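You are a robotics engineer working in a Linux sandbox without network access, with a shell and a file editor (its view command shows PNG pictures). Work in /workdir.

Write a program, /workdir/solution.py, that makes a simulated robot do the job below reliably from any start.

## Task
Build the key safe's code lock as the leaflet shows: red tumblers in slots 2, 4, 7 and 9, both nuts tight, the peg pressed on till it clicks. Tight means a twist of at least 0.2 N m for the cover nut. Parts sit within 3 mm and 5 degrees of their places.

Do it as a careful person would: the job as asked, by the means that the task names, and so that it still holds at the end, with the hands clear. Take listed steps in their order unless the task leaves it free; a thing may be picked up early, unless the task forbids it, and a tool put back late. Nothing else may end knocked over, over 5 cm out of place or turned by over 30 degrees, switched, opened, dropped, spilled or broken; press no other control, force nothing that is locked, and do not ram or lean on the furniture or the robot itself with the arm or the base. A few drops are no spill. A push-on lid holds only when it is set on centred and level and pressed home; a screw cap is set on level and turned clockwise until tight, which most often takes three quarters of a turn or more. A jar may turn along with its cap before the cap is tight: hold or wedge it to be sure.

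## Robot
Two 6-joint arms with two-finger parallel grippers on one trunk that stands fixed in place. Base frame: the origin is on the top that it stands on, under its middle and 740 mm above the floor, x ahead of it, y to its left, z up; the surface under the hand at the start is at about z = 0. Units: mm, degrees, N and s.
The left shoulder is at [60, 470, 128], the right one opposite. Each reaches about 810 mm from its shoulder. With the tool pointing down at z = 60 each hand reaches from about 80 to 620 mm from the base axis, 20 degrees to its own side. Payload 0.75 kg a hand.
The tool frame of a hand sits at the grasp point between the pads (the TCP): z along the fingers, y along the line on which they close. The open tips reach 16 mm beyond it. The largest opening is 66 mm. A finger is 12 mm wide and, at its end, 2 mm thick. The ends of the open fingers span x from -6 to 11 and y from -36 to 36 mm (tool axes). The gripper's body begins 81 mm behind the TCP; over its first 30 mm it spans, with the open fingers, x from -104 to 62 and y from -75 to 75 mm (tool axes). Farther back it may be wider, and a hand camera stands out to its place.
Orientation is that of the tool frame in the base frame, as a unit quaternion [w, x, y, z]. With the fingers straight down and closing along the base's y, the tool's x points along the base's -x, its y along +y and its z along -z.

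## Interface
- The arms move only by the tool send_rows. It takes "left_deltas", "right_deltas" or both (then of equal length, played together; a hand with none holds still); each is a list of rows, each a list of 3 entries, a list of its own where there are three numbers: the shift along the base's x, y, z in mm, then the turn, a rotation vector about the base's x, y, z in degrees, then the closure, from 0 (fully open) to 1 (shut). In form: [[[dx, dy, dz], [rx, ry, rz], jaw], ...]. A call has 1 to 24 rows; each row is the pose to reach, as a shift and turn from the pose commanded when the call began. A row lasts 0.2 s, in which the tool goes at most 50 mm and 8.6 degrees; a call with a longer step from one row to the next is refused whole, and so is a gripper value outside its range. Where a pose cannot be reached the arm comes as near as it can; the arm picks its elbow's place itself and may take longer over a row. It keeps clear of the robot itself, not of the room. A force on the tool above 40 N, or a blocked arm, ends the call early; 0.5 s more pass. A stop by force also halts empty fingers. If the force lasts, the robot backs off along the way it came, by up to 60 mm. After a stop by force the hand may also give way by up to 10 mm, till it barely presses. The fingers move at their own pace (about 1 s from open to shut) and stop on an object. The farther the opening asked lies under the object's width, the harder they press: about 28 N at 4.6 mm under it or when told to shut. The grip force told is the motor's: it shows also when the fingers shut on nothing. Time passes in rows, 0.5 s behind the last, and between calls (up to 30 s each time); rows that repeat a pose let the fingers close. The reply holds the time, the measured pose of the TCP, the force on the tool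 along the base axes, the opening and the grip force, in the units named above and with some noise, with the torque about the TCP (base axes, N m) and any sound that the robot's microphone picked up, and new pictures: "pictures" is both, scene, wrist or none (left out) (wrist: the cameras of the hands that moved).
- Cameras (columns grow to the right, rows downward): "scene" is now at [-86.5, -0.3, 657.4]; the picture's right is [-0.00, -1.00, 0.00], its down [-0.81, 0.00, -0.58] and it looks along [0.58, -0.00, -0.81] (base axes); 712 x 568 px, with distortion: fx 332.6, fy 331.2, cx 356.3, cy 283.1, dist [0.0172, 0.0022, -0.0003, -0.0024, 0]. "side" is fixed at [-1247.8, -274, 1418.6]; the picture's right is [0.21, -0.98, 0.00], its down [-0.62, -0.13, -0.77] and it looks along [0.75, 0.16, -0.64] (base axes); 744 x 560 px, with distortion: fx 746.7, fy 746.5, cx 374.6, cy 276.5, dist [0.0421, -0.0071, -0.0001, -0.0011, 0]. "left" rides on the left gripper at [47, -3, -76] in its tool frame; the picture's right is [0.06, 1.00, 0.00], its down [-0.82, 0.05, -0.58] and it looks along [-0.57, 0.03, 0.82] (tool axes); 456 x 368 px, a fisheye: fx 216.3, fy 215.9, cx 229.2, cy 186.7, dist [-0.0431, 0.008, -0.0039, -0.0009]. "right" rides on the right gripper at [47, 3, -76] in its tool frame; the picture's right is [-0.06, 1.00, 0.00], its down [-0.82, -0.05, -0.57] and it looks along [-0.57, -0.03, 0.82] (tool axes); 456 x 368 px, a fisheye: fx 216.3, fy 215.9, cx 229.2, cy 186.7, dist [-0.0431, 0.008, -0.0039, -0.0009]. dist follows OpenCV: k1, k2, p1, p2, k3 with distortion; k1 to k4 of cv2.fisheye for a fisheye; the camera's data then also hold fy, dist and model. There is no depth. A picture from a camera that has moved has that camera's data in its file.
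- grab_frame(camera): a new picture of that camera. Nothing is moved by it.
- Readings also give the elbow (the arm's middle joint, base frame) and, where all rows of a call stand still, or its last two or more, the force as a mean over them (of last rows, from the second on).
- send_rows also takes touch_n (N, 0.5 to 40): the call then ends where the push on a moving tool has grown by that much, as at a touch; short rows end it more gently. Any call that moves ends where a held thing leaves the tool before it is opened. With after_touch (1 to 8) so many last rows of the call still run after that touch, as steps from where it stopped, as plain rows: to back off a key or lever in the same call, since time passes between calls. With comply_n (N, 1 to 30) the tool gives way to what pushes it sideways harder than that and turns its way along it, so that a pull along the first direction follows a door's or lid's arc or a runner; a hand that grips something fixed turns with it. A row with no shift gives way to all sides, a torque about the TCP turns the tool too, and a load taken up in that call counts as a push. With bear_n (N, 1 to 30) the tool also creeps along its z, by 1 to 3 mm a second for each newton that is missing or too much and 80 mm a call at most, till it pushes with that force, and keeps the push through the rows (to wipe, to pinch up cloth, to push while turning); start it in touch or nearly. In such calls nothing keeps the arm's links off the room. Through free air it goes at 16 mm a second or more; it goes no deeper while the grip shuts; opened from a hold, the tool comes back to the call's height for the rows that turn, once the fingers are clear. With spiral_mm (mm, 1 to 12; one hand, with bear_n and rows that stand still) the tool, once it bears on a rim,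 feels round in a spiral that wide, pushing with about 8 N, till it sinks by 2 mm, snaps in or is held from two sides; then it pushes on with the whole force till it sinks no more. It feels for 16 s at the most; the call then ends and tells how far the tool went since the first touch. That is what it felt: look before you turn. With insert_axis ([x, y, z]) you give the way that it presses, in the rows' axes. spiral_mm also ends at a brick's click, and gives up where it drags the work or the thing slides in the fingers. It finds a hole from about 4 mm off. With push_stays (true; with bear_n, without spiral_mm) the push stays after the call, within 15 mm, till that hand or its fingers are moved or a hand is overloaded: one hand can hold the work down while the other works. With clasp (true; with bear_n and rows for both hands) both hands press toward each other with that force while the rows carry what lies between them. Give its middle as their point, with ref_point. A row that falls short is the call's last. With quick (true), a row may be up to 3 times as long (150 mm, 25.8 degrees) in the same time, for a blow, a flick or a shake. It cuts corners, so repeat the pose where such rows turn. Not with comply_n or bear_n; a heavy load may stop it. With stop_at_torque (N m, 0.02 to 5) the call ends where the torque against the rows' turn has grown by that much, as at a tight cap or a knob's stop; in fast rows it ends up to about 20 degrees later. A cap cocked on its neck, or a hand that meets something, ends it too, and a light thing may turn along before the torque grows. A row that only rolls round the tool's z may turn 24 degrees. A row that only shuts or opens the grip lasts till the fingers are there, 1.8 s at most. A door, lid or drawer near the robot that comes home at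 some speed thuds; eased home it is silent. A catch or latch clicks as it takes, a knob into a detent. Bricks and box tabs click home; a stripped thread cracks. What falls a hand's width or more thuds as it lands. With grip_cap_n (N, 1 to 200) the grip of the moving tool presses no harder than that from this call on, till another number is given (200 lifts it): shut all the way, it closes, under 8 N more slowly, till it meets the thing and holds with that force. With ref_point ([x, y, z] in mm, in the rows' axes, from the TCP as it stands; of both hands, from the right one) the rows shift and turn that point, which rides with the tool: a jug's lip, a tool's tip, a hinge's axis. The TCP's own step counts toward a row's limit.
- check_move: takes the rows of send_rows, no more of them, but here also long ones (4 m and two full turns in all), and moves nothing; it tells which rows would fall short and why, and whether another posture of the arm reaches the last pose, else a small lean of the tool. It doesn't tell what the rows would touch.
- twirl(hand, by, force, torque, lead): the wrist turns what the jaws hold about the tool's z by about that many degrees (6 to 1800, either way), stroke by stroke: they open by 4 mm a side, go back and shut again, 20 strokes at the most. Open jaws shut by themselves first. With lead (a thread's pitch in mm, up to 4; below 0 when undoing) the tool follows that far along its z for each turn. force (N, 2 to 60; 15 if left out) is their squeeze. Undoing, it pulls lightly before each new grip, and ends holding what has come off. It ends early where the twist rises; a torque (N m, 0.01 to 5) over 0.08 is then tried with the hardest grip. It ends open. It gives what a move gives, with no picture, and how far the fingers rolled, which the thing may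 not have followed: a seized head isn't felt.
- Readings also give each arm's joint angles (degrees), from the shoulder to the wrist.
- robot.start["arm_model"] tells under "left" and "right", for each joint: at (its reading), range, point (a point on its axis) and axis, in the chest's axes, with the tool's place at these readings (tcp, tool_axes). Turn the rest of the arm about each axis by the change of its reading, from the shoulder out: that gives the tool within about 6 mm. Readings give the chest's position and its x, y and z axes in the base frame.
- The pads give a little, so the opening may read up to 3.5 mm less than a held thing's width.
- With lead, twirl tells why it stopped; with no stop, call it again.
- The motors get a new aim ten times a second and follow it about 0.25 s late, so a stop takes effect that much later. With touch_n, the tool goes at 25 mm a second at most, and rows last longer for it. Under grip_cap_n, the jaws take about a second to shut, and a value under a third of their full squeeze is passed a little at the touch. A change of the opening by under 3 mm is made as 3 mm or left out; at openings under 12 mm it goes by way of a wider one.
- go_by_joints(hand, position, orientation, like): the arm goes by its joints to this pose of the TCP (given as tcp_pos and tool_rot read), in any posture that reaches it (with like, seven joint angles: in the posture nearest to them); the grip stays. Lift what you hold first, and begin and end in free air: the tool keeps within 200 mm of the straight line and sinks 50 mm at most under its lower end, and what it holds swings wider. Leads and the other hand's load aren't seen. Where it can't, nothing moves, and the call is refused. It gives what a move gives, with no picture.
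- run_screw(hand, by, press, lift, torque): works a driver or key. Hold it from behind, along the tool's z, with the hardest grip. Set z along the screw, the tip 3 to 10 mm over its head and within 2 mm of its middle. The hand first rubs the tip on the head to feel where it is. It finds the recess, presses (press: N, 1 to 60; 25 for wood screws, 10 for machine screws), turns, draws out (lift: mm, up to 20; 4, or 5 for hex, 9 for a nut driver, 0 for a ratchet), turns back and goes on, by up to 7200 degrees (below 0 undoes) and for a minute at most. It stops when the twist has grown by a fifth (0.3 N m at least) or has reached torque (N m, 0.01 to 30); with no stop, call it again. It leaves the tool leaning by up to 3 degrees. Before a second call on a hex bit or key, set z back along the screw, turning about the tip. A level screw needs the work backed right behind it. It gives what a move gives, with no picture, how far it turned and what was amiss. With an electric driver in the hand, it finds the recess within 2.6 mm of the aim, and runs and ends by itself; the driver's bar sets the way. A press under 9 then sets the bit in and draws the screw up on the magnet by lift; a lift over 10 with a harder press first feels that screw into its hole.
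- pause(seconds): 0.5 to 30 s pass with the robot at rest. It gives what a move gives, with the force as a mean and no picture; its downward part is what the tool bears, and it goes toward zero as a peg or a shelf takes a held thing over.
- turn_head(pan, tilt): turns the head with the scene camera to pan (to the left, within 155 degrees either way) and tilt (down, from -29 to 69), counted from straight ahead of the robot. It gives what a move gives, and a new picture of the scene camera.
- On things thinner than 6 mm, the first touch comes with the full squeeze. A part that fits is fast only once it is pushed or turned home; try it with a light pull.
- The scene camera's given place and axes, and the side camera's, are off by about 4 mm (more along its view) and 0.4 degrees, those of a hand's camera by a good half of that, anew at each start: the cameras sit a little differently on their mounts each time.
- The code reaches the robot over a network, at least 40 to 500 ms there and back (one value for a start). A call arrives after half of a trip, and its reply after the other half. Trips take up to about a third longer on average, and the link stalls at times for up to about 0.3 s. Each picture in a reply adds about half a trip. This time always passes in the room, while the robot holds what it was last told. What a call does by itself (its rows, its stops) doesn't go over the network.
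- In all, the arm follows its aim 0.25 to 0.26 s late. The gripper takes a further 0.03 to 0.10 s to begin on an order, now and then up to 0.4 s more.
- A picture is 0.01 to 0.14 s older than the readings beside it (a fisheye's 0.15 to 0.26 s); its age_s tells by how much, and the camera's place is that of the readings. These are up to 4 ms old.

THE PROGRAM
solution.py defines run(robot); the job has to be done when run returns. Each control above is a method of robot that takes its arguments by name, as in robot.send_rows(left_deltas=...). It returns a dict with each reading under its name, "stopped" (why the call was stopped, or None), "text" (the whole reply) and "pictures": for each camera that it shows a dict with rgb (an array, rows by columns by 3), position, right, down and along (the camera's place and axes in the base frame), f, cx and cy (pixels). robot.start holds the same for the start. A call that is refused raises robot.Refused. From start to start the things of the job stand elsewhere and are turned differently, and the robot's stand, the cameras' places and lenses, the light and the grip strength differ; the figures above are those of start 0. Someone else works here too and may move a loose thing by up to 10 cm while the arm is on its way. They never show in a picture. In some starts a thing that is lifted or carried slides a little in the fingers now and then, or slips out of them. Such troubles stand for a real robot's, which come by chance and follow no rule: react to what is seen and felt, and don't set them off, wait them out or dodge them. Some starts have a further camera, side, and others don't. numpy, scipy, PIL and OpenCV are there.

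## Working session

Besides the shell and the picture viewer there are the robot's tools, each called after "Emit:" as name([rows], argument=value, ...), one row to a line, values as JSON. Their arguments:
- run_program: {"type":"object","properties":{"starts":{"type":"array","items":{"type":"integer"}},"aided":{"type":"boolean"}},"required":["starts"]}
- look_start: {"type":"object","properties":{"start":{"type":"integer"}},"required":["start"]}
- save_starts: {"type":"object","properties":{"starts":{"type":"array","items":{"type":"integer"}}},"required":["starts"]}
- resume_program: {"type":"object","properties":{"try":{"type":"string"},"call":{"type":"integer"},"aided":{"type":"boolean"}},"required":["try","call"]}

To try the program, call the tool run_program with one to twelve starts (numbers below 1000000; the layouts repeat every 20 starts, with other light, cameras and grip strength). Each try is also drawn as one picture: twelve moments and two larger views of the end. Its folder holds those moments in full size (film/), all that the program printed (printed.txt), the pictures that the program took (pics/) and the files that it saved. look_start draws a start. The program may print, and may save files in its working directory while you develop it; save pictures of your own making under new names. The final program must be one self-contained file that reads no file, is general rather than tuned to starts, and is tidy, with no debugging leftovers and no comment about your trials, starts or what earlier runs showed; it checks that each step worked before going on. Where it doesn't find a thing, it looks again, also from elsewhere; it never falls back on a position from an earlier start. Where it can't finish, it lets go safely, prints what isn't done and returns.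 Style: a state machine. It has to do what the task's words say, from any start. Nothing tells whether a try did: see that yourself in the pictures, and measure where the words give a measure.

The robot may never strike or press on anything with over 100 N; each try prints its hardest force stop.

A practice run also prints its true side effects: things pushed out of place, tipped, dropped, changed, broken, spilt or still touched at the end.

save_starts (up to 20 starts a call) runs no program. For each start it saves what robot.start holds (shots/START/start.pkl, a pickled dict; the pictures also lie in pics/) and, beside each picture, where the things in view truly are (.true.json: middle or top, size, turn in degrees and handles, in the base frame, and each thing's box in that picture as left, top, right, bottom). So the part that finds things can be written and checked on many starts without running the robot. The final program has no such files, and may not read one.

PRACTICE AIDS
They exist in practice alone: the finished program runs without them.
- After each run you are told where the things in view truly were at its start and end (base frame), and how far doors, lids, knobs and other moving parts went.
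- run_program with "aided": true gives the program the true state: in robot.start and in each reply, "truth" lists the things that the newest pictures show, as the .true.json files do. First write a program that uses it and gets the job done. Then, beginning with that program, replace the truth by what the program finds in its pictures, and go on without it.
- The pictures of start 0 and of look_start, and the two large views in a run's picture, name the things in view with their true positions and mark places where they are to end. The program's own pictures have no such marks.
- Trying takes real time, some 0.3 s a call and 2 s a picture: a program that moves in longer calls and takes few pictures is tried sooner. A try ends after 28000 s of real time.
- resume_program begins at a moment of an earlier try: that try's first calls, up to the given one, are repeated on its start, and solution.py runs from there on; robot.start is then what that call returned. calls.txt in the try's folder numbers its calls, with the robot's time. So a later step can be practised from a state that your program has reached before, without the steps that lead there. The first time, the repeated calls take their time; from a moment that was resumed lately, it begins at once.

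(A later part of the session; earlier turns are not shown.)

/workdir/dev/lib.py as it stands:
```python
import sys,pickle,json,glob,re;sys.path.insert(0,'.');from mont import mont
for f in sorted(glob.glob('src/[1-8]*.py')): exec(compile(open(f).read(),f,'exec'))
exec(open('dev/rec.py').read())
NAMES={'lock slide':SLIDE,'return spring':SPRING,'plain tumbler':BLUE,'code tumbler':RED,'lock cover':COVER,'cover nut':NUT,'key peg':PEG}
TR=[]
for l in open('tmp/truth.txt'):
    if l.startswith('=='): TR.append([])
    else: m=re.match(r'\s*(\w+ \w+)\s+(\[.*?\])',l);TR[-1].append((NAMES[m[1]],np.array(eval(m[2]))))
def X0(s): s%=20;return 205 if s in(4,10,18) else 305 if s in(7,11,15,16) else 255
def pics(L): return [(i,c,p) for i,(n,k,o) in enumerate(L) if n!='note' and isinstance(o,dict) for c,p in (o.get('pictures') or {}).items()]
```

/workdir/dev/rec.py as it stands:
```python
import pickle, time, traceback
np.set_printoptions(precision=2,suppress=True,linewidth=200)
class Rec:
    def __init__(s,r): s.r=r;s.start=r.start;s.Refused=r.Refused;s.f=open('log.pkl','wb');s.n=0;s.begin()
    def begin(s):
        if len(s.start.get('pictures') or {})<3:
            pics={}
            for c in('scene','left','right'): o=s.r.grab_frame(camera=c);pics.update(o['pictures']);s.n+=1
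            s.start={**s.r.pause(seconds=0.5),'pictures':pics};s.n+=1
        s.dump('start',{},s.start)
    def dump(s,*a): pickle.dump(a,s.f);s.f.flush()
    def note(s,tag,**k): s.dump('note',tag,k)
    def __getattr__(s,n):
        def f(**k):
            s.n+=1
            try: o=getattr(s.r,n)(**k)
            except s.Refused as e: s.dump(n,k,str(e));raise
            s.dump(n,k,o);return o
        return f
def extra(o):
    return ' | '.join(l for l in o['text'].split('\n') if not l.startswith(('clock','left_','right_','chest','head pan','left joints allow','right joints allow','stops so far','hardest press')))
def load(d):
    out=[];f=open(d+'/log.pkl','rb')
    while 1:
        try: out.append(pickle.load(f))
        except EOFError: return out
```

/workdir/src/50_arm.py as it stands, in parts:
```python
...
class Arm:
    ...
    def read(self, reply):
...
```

```bash
cd /workdir && cat dev/e2.py; echo ------; cat dev/e3.py; echo -----; cat dev/e4.py
```

```text
def run(robot):
    robot=Rec(robot);rng=np.random.default_rng(2)
    arms=[Arm(robot,h) for h in('left','right')]
    base=find_base(View(robot.start['pictures']['scene']))
    tr=robot.start['truth'];x0=[t for t in tr if t['name']=='lock cover'][0]['centre'][0]+30
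    for a in arms:
        a.base=base;v=a.look(FIXTURES)
        a.park=np.array([-8*a.sign,-8,10,0,88,-8*a.sign]);a.hop(a.q+np.sign(a.park-a.q));a.move(a.park)
    for a in arms:
        def go(T,tag,**k):
            q=a.joints(T)
            if not((q>JOINT_LIMITS[0]).all() and (q<JOINT_LIMITS[1]).all() and q[1]>-15): return
            a.move(q,picture=True)
            e0=gap(T,a.tool());v=a.look(FIXTURES)
            robot.note(tag,h=a.side,e0=e0,e1=gap(T,a.tool()),cam=v.pose,quality=getattr(v,'quality',(0,0)),clear=v.clear,**k)
        go(shift(30,150*a.sign,150)@DOWN,'big')
        for i in ([1,2,3,13] if a.sign>0 else [15,12,0]):
            p=np.array(tr[i]['centre'])-[x0,0,0]
            for yaw,tilt in((-110,-25),(-50,-25),(0,15),(40,-25),(90,-20)):
                T=shift(*p)@turn(Z,yaw*a.sign)@DOWN@turn(Y,tilt)@shift(0,0,-52)
                if carry(T,[[-104,0,-100],[62,75,-100],[62,-75,-100],[0,0,-200]])[:,0].max()<215: go(T,'part',name=tr[i]['name'],i=i,p=p)
        for yaw,tilt in((-90,-35),(0,-35),(0,20)): go(shift(0,83*a.sign,62)@turn(Z,yaw*a.sign)@DOWN@turn(Y,tilt)@shift(0,0,-45),'part',name='stud',i=-1,p=np.array([0,83*a.sign,62]))
        T0=shift(20,10*a.sign,105)@DOWN
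        go(T0,'big')
        for k in range(30):
            T=shift(*rng.uniform(-1.5,1.5,3))@T0
            if k%10<5: a.move(a.line(T))
            else: a.hop(a.joints(T))
            robot.note('rows' if k%10<5 else 'hop',h=a.side,e0=gap(T,a.tool()))
        for k in range(12):
            T=shift(0,0,10*(k%2))@T0
            if k%4<2: a.move(a.line(T))
            else: a.hop(a.joints(T))
            robot.note('vrows' if k%4<2 else 'vhop',h=a.side,e0=gap(T,a.tool()))
        print(a.trail.T)
        go(shift(0,0,60)@T0,'big')
        a.move(a.park)
------
def setup(robot):
    arms=[Arm(robot,h) for h in('left','right')]
    base=find_base(View(robot.start['pictures']['scene']))
    for a in arms:
        a.trail=np.array([[0,.26],[-1.15,.62],[-.7,.45],[0,.12],[.1,.1],[0,.32]]);a.trail_spread=np.tile(np.diag([0.25, 0.1]) ** 2, (6, 1, 1))
        a.base=base;v=a.look(FIXTURES)
        a.park=np.array([-8*a.sign,-8,10,0,88,-8*a.sign]);a.hop(a.q+np.sign(a.park-a.q));a.move(a.park)
    return arms
def ok(a,T):
    q=a.joints(T);return (q>JOINT_LIMITS[0]).all() and (q<JOINT_LIMITS[1]).all()
def near(a,name,p):
    c=[t for t in a.reply.get('truth',[]) if t['name']==name]
    if not c: return None
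    t=min(c,key=lambda t:norm(np.array(t['centre'])-[255,0,0]-p));return (np.array(t['centre'])-[255,0,0]).tolist(),t['yaw'],t['tilt']
def settle(a,T,n=4):
    for i in range(n):
        e=gap(T,a.tool())
        if norm(e[:2])<0.45 and abs(e[2])<2: break
        a.hop(a.joints(T))
    return i,gap(T,a.tool())[:3]
def pick(a,P,G,w,name):
    T=P@G
    a.move(a.line(shift(0,0,max(0,130-a.tool()[2,3]))@a.tool(),30));
    a.move(a.line(shift(0,0,130-T[2,3])@T,40),opening=w+16,picture=True);a.look(FIXTURES)
    a.move(a.line(shift(0,0,25)@T,25),picture=True);a.look(FIXTURES)
    a.move(a.line(T));s=settle(a,T,2)
    a.drive(a.q,opening=0,rest=2,picture=True);print(name,'grip',s,a.opening,a.reply[a.side+'_gripper_force'],near(a,name,P[:3,3]))
    a.look(FIXTURES);H=inv(a.tool())@P;H[1,3]=0
    a.move(a.line(shift(0,0,130-T[2,3])@T,25),picture=True);a.look(FIXTURES);print('  lifted',a.opening,(a.tool()@H)[:3,3],near(a,name,(a.tool()@H)[:3,3]))
    return H
def place(a,H,P,up,w,name,release=True):
    T=P@inv(H)
    a.move(a.line(shift(0,0,130-T[2,3])@T,40),picture=True);a.look(FIXTURES)
    a.move(a.line(shift(0,0,up)@T,25),picture=True);a.look(FIXTURES)
    s=settle(a,shift(0,0,up)@T);a.look(FIXTURES)
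    a.move(a.line(T,4),picture=True);a.look(FIXTURES);print('  placed',s,gap(T,a.tool()),a.reply[a.side+'_contact_force'],near(a,name,P[:3,3]),extra(a.reply))
    if release: let_go(a,w,name,P)
def let_go(a,w,name,P):
    a.drive(a.q,opening=w+8,rest=2)
    a.move(a.line(shift(0,0,50)@a.tool(),15),picture=True);a.look(FIXTURES);print('  released',a.opening,near(a,name,P[:3,3]),a.reply['clock'],extra(a.reply))
def choose(a,P,Q,spins,z,pitches=(0,-10,10,-20,20),ends=(0,180)):
    for pitch in pitches:
        c=[]
        for s in spins:
            G=shift(0,0,z)@turn(Z,s)@DOWN@turn(Y,pitch)@shift(*-TIP)
            for e in ends:
                Qe=Q@turn(Z,e)
                if all(ok(a,shift(0,0,h)@p@G) for p in(P,Qe) for h in(0,80)): c.append((abs(a.joints(P@G)[5])+abs(a.joints(Qe@G)[5]),s,e,G,Qe))
        if c: c=min(c,key=lambda c:c[0]);print('pitch',pitch,c[:3]);return c[3:]
def run(robot):
    robot=Rec(robot)
    try: go(robot)
    except Exception: print(traceback.format_exc()[-700:])
def go(robot):
    L,R=setup(robot)
    P=shift(87,250,26)@turn(Z,-25);G,Q=choose(L,P,shift(*SLOTS[2],37+14-9),(0,180),5);H=pick(L,P,G,8,'code tumbler');place(L,H,Q,15,8,'code tumbler')
    P=shift(-10,275,26)@turn(Z,100);G,Q=choose(L,P,shift(*SLOTS[7],37+14-15),(90,270),5,(-25,));H=pick(L,P,G,14,'code tumbler');place(L,H,Q,21,14,'code tumbler')
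    P=shift(142,124,25);G,Q=choose(L,P,shift(*POCKET,37+13-9),range(0,360,30),4,ends=range(0,360,30));H=pick(L,P,G,14,'return spring');place(L,H,Q,15,14,'return spring')
    L.move(L.line(shift(0,0,60)@L.tool(),30));L.move(L.park)
    P=shift(161,-181,24)@turn(Z,-24);G,Q=choose(R,P,shift(*CHANNEL,37+12-8)@turn(Z,90),(0,180),4);H=pick(R,P,G,12,'lock slide');place(R,H,Q,14,12,'lock slide')
    robot.note('cover',n=robot.n)
    P=shift(-30,-235,33);G,Q=choose(R,P,shift(0,0,66),(0,180),-6);H=pick(R,P,G,40,'lock cover');place(R,H,Q,24,40,'lock cover')
-----
def st(a,tag,name,p):
    if not a.reply.get('pictures'): a.reply={**a.reply,**{k:v for k,v in a.robot.grab_frame(camera=a.side).items() if k in('pictures','truth')}}
    a.look(FIXTURES+CV);print(' ',tag,a.robot.n,a.reply['clock'],a.tool()[:3,3],a.q[5].round(),a.opening,a.reply[a.side+'_contact_force'],a.reply[a.side+'_moment'],near(a,name,p),extra(a.reply))
CV=[block((0,0),45,98,57,54),block((0,0),15,22,73,54)]
def go(robot):
    o=robot.send_rows(right_deltas=[[[0,0,40],[0,0,0],0],[[0,0,80],[0,0,0],0],[[0,0,80],[0,0,0],0]],pictures='both');robot.start={**o,'pictures':{**robot.start['pictures'],**o['pictures']}}
    L,R=setup(robot)
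    for a,P,stud in((R,shift(163,-287,18.5),STUDS[1]),):
        G,Q=choose(a,P,shift(*stud,70+6.5-6),range(0,360,30),-3.5,ends=range(0,360,30));G=G@shift(TIP[0]);H=pick(a,P,G,26,'cover nut');place(a,H,Q,12,26,'cover nut',False)
        a.drive(a.q,rest=4,bear_n=5,picture=True);st(a,'bear','cover nut',Q[:3,3])
        for k in range(4):
            a.read(robot.twirl(hand=a.side,by=360,force=20,torque=0.3,lead=1));st(a,'twirl','cover nut',Q[:3,3])
```

```bash
cd /workdir && ls tmp | head -80; ls runs/021_start0 runs/021_start0/film; sed -n 1,12p runs/021_start0/calls.txt; python -c "
exec(open('dev/lib.py').read())
L=load('runs/021_start0')
for n,k,o in L[-6:]:
    if n!='note': print(n,k if len(str(k))<300 else '');print(o['text']);print(o.get('truth'));break
"
```

```text
D.pkl
VS.pkl
a.png
an.py
b.png
c.png
cams.pkl
m0.png
m1.png
o1
o2
truth.txt
runs/021_start0:
calls.txt
film
film.png
log.pkl
pics
printed.txt
solution.py

runs/021_start0/film:
00_162s.png
01_171s.png
02_191s.png
03_205s.png
04_219s.png
05_227s.png
06_241s.png
07_269s.png
08_283s.png
09_299s.png
10_332s.png
11_339s.png
1 1.2 s go_by_joints
2 3.8 s send_rows
3 5.0 s go_by_joints
4 7.9 s send_rows
5 9.0 s send_rows
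6 11.5 s send_rows
7 13.7 s send_rows
8 15.4 s send_rows
9 17.1 s send_rows
10 19.5 s send_rows
11 22.2 s send_rows
12 24.1 s send_rows
send_rows 
clock: 330.2
left_tcp_pos: [373.7, 426.5, 226.5]
left_tool_rot: [0.003, 0.0, 1.0, 0.001]
left_contact_force: [8.2, 0.2, 3.0]
left_moment: [-0.03, 0.09, -0.12]
left_opening: 65.5
left_gripper_force: 0.0
left_joint angles: [7.9, -8.3, 0.0, 99.7, -0.1, 88.4, 7.9]
left_elbow: [76.0, 468.0, 432.9]
right_tcp_pos: [256.9, 0.9, 86.5]
right_tool_rot: [-0.007, -0.521, 0.853, -0.011]
right_contact_force: [3.7, 6.4, 37.8]
right_moment: [-0.08, 0.1, -0.02]
right_opening: 16.6
right_gripper_force: 28.1
right_joint angles: [67.5, 34.8, 0.0, 65.6, -0.6, 81.0, 4.8]
right_elbow: [143.9, -266.0, 339.9]
right joints allow a turn about the tool's z of: [170.0, -180.0]
chest position: [-0.0, -0.0, 128.1]
chest axes: [[1.0, 0.0, 0.0003], [0.0, 1.0, 0.0], [-0.0003, 0.0, 1.0]]
head pan, tilt: [-0.2, 54.4]
[{'name': 'return spring', 'centre': [436.0, 177.0, 19.0], 'size': [14.0, 14.0, 26.0], 'yaw': 148.0, 'tilt': 90, 'foot_top_z': [11.0, 27.0]}, {'name': 'plain tumbler', 'centre': [329.0, 371.0, 4.0], 'size': [8.0, 14.0, 28.0], 'yaw': 177.0, 'tilt': 90, 'foot_top_z': [0.0, 8.0]}, {'name': 'plain tumbler', 'centre': [163.0, 331.0, 26.0], 'size': [8.0, 14.0, 28.0], 'yaw': -99.0, 'tilt': 0, 'foot_top_z': [12.0, 40.0]}, {'name': 'plain tumbler', 'centre': [259.0, 185.0, 26.0], 'size': [8.0, 14.0, 28.0], 'yaw': -20.0, 'tilt': 0, 'foot_top_z': [12.0, 40.0]}, {'name': 'plain tumbler', 'centre': [206.0, 121.0, 26.0], 'size': [8.0, 14.0, 28.0], 'yaw': -105.0, 'tilt': 0, 'foot_top_z': [12.0, 40.0]}, {'name': 'code tumbler', 'centre': [274.0, 224.0, 26.0], 'size': [8.0, 14.0, 28.0], 'yaw': 156.0, 'tilt': 0, 'foot_top_z': [12.0, 40.0]}, {'name': 'plain tumbler', 'centre':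 [111.0, 283.0, 7.0], 'size': [8.0, 14.0, 28.0], 'yaw': 96.0, 'tilt': 90, 'foot_top_z': [0.0, 14.0]}, {'name': 'code tumbler', 'centre': [238.0, 141.0, 26.0], 'size': [8.0, 14.0, 28.0], 'yaw': -153.0, 'tilt': 0, 'foot_top_z': [12.0, 40.0]}, {'name': 'plain tumbler', 'centre': [289.0, 342.0, 26.0], 'size': [8.0, 14.0, 28.0], 'yaw': 131.0, 'tilt': 0, 'foot_top_z': [12.0, 40.0]}, {'name': 'lock cover', 'centre': [254.0, -1.0, 67.0], 'size': [196.0, 90.0, 26.0], 'yaw': -90.0, 'tilt': 0, 'foot_top_z': [54.0, 80.0]}, {'name': 'cover nut', 'centre': [401.0, 56.0, 19.0], 'size': [26.0, 26.0, 13.0], 'yaw': -105.0, 'tilt': 0, 'foot_top_z': [12.0, 25.0]}, {'name': 'cover nut', 'centre': [418.0, -287.0, 19.0], 'size': [26.0, 26.0, 13.0], 'yaw': 5.0, 'tilt': 0, 'foot_top_z': [12.0, 25.0]}, {'name': 'key peg', 'centre': [255.0, 0.0, 85.0], 'size': [18.0, 18.0, 26.0], 'yaw': 138.0, 'tilt': 5, 'foot_top_z': [72.0, 99.0]}, {'name': 'lock case', 'centre': [255.0, 0.0, 42.0], 'size': [196.0, 104.0, 60.0], 'yaw': -90.0, 'tilt': 0, 'foot_top_z': [12.0, 72.0]}, {'name': 'teal work board', 'centre': [300.0, 0.0, 11.0], 'size': [700.0, 320.0, 22.0], 'yaw': -90.0, 'tilt': 0, 'foot_top_z': [0.0, 22.0]}, {'name': 'key safe lock leaflet', 'centre': [580.0, 15.0, 133.0], 'size': [420.0, 193.0, 265.0], 'yaw': -90.0, 'tilt': 0, 'foot_top_z': [0.0, 265.0]}]
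```

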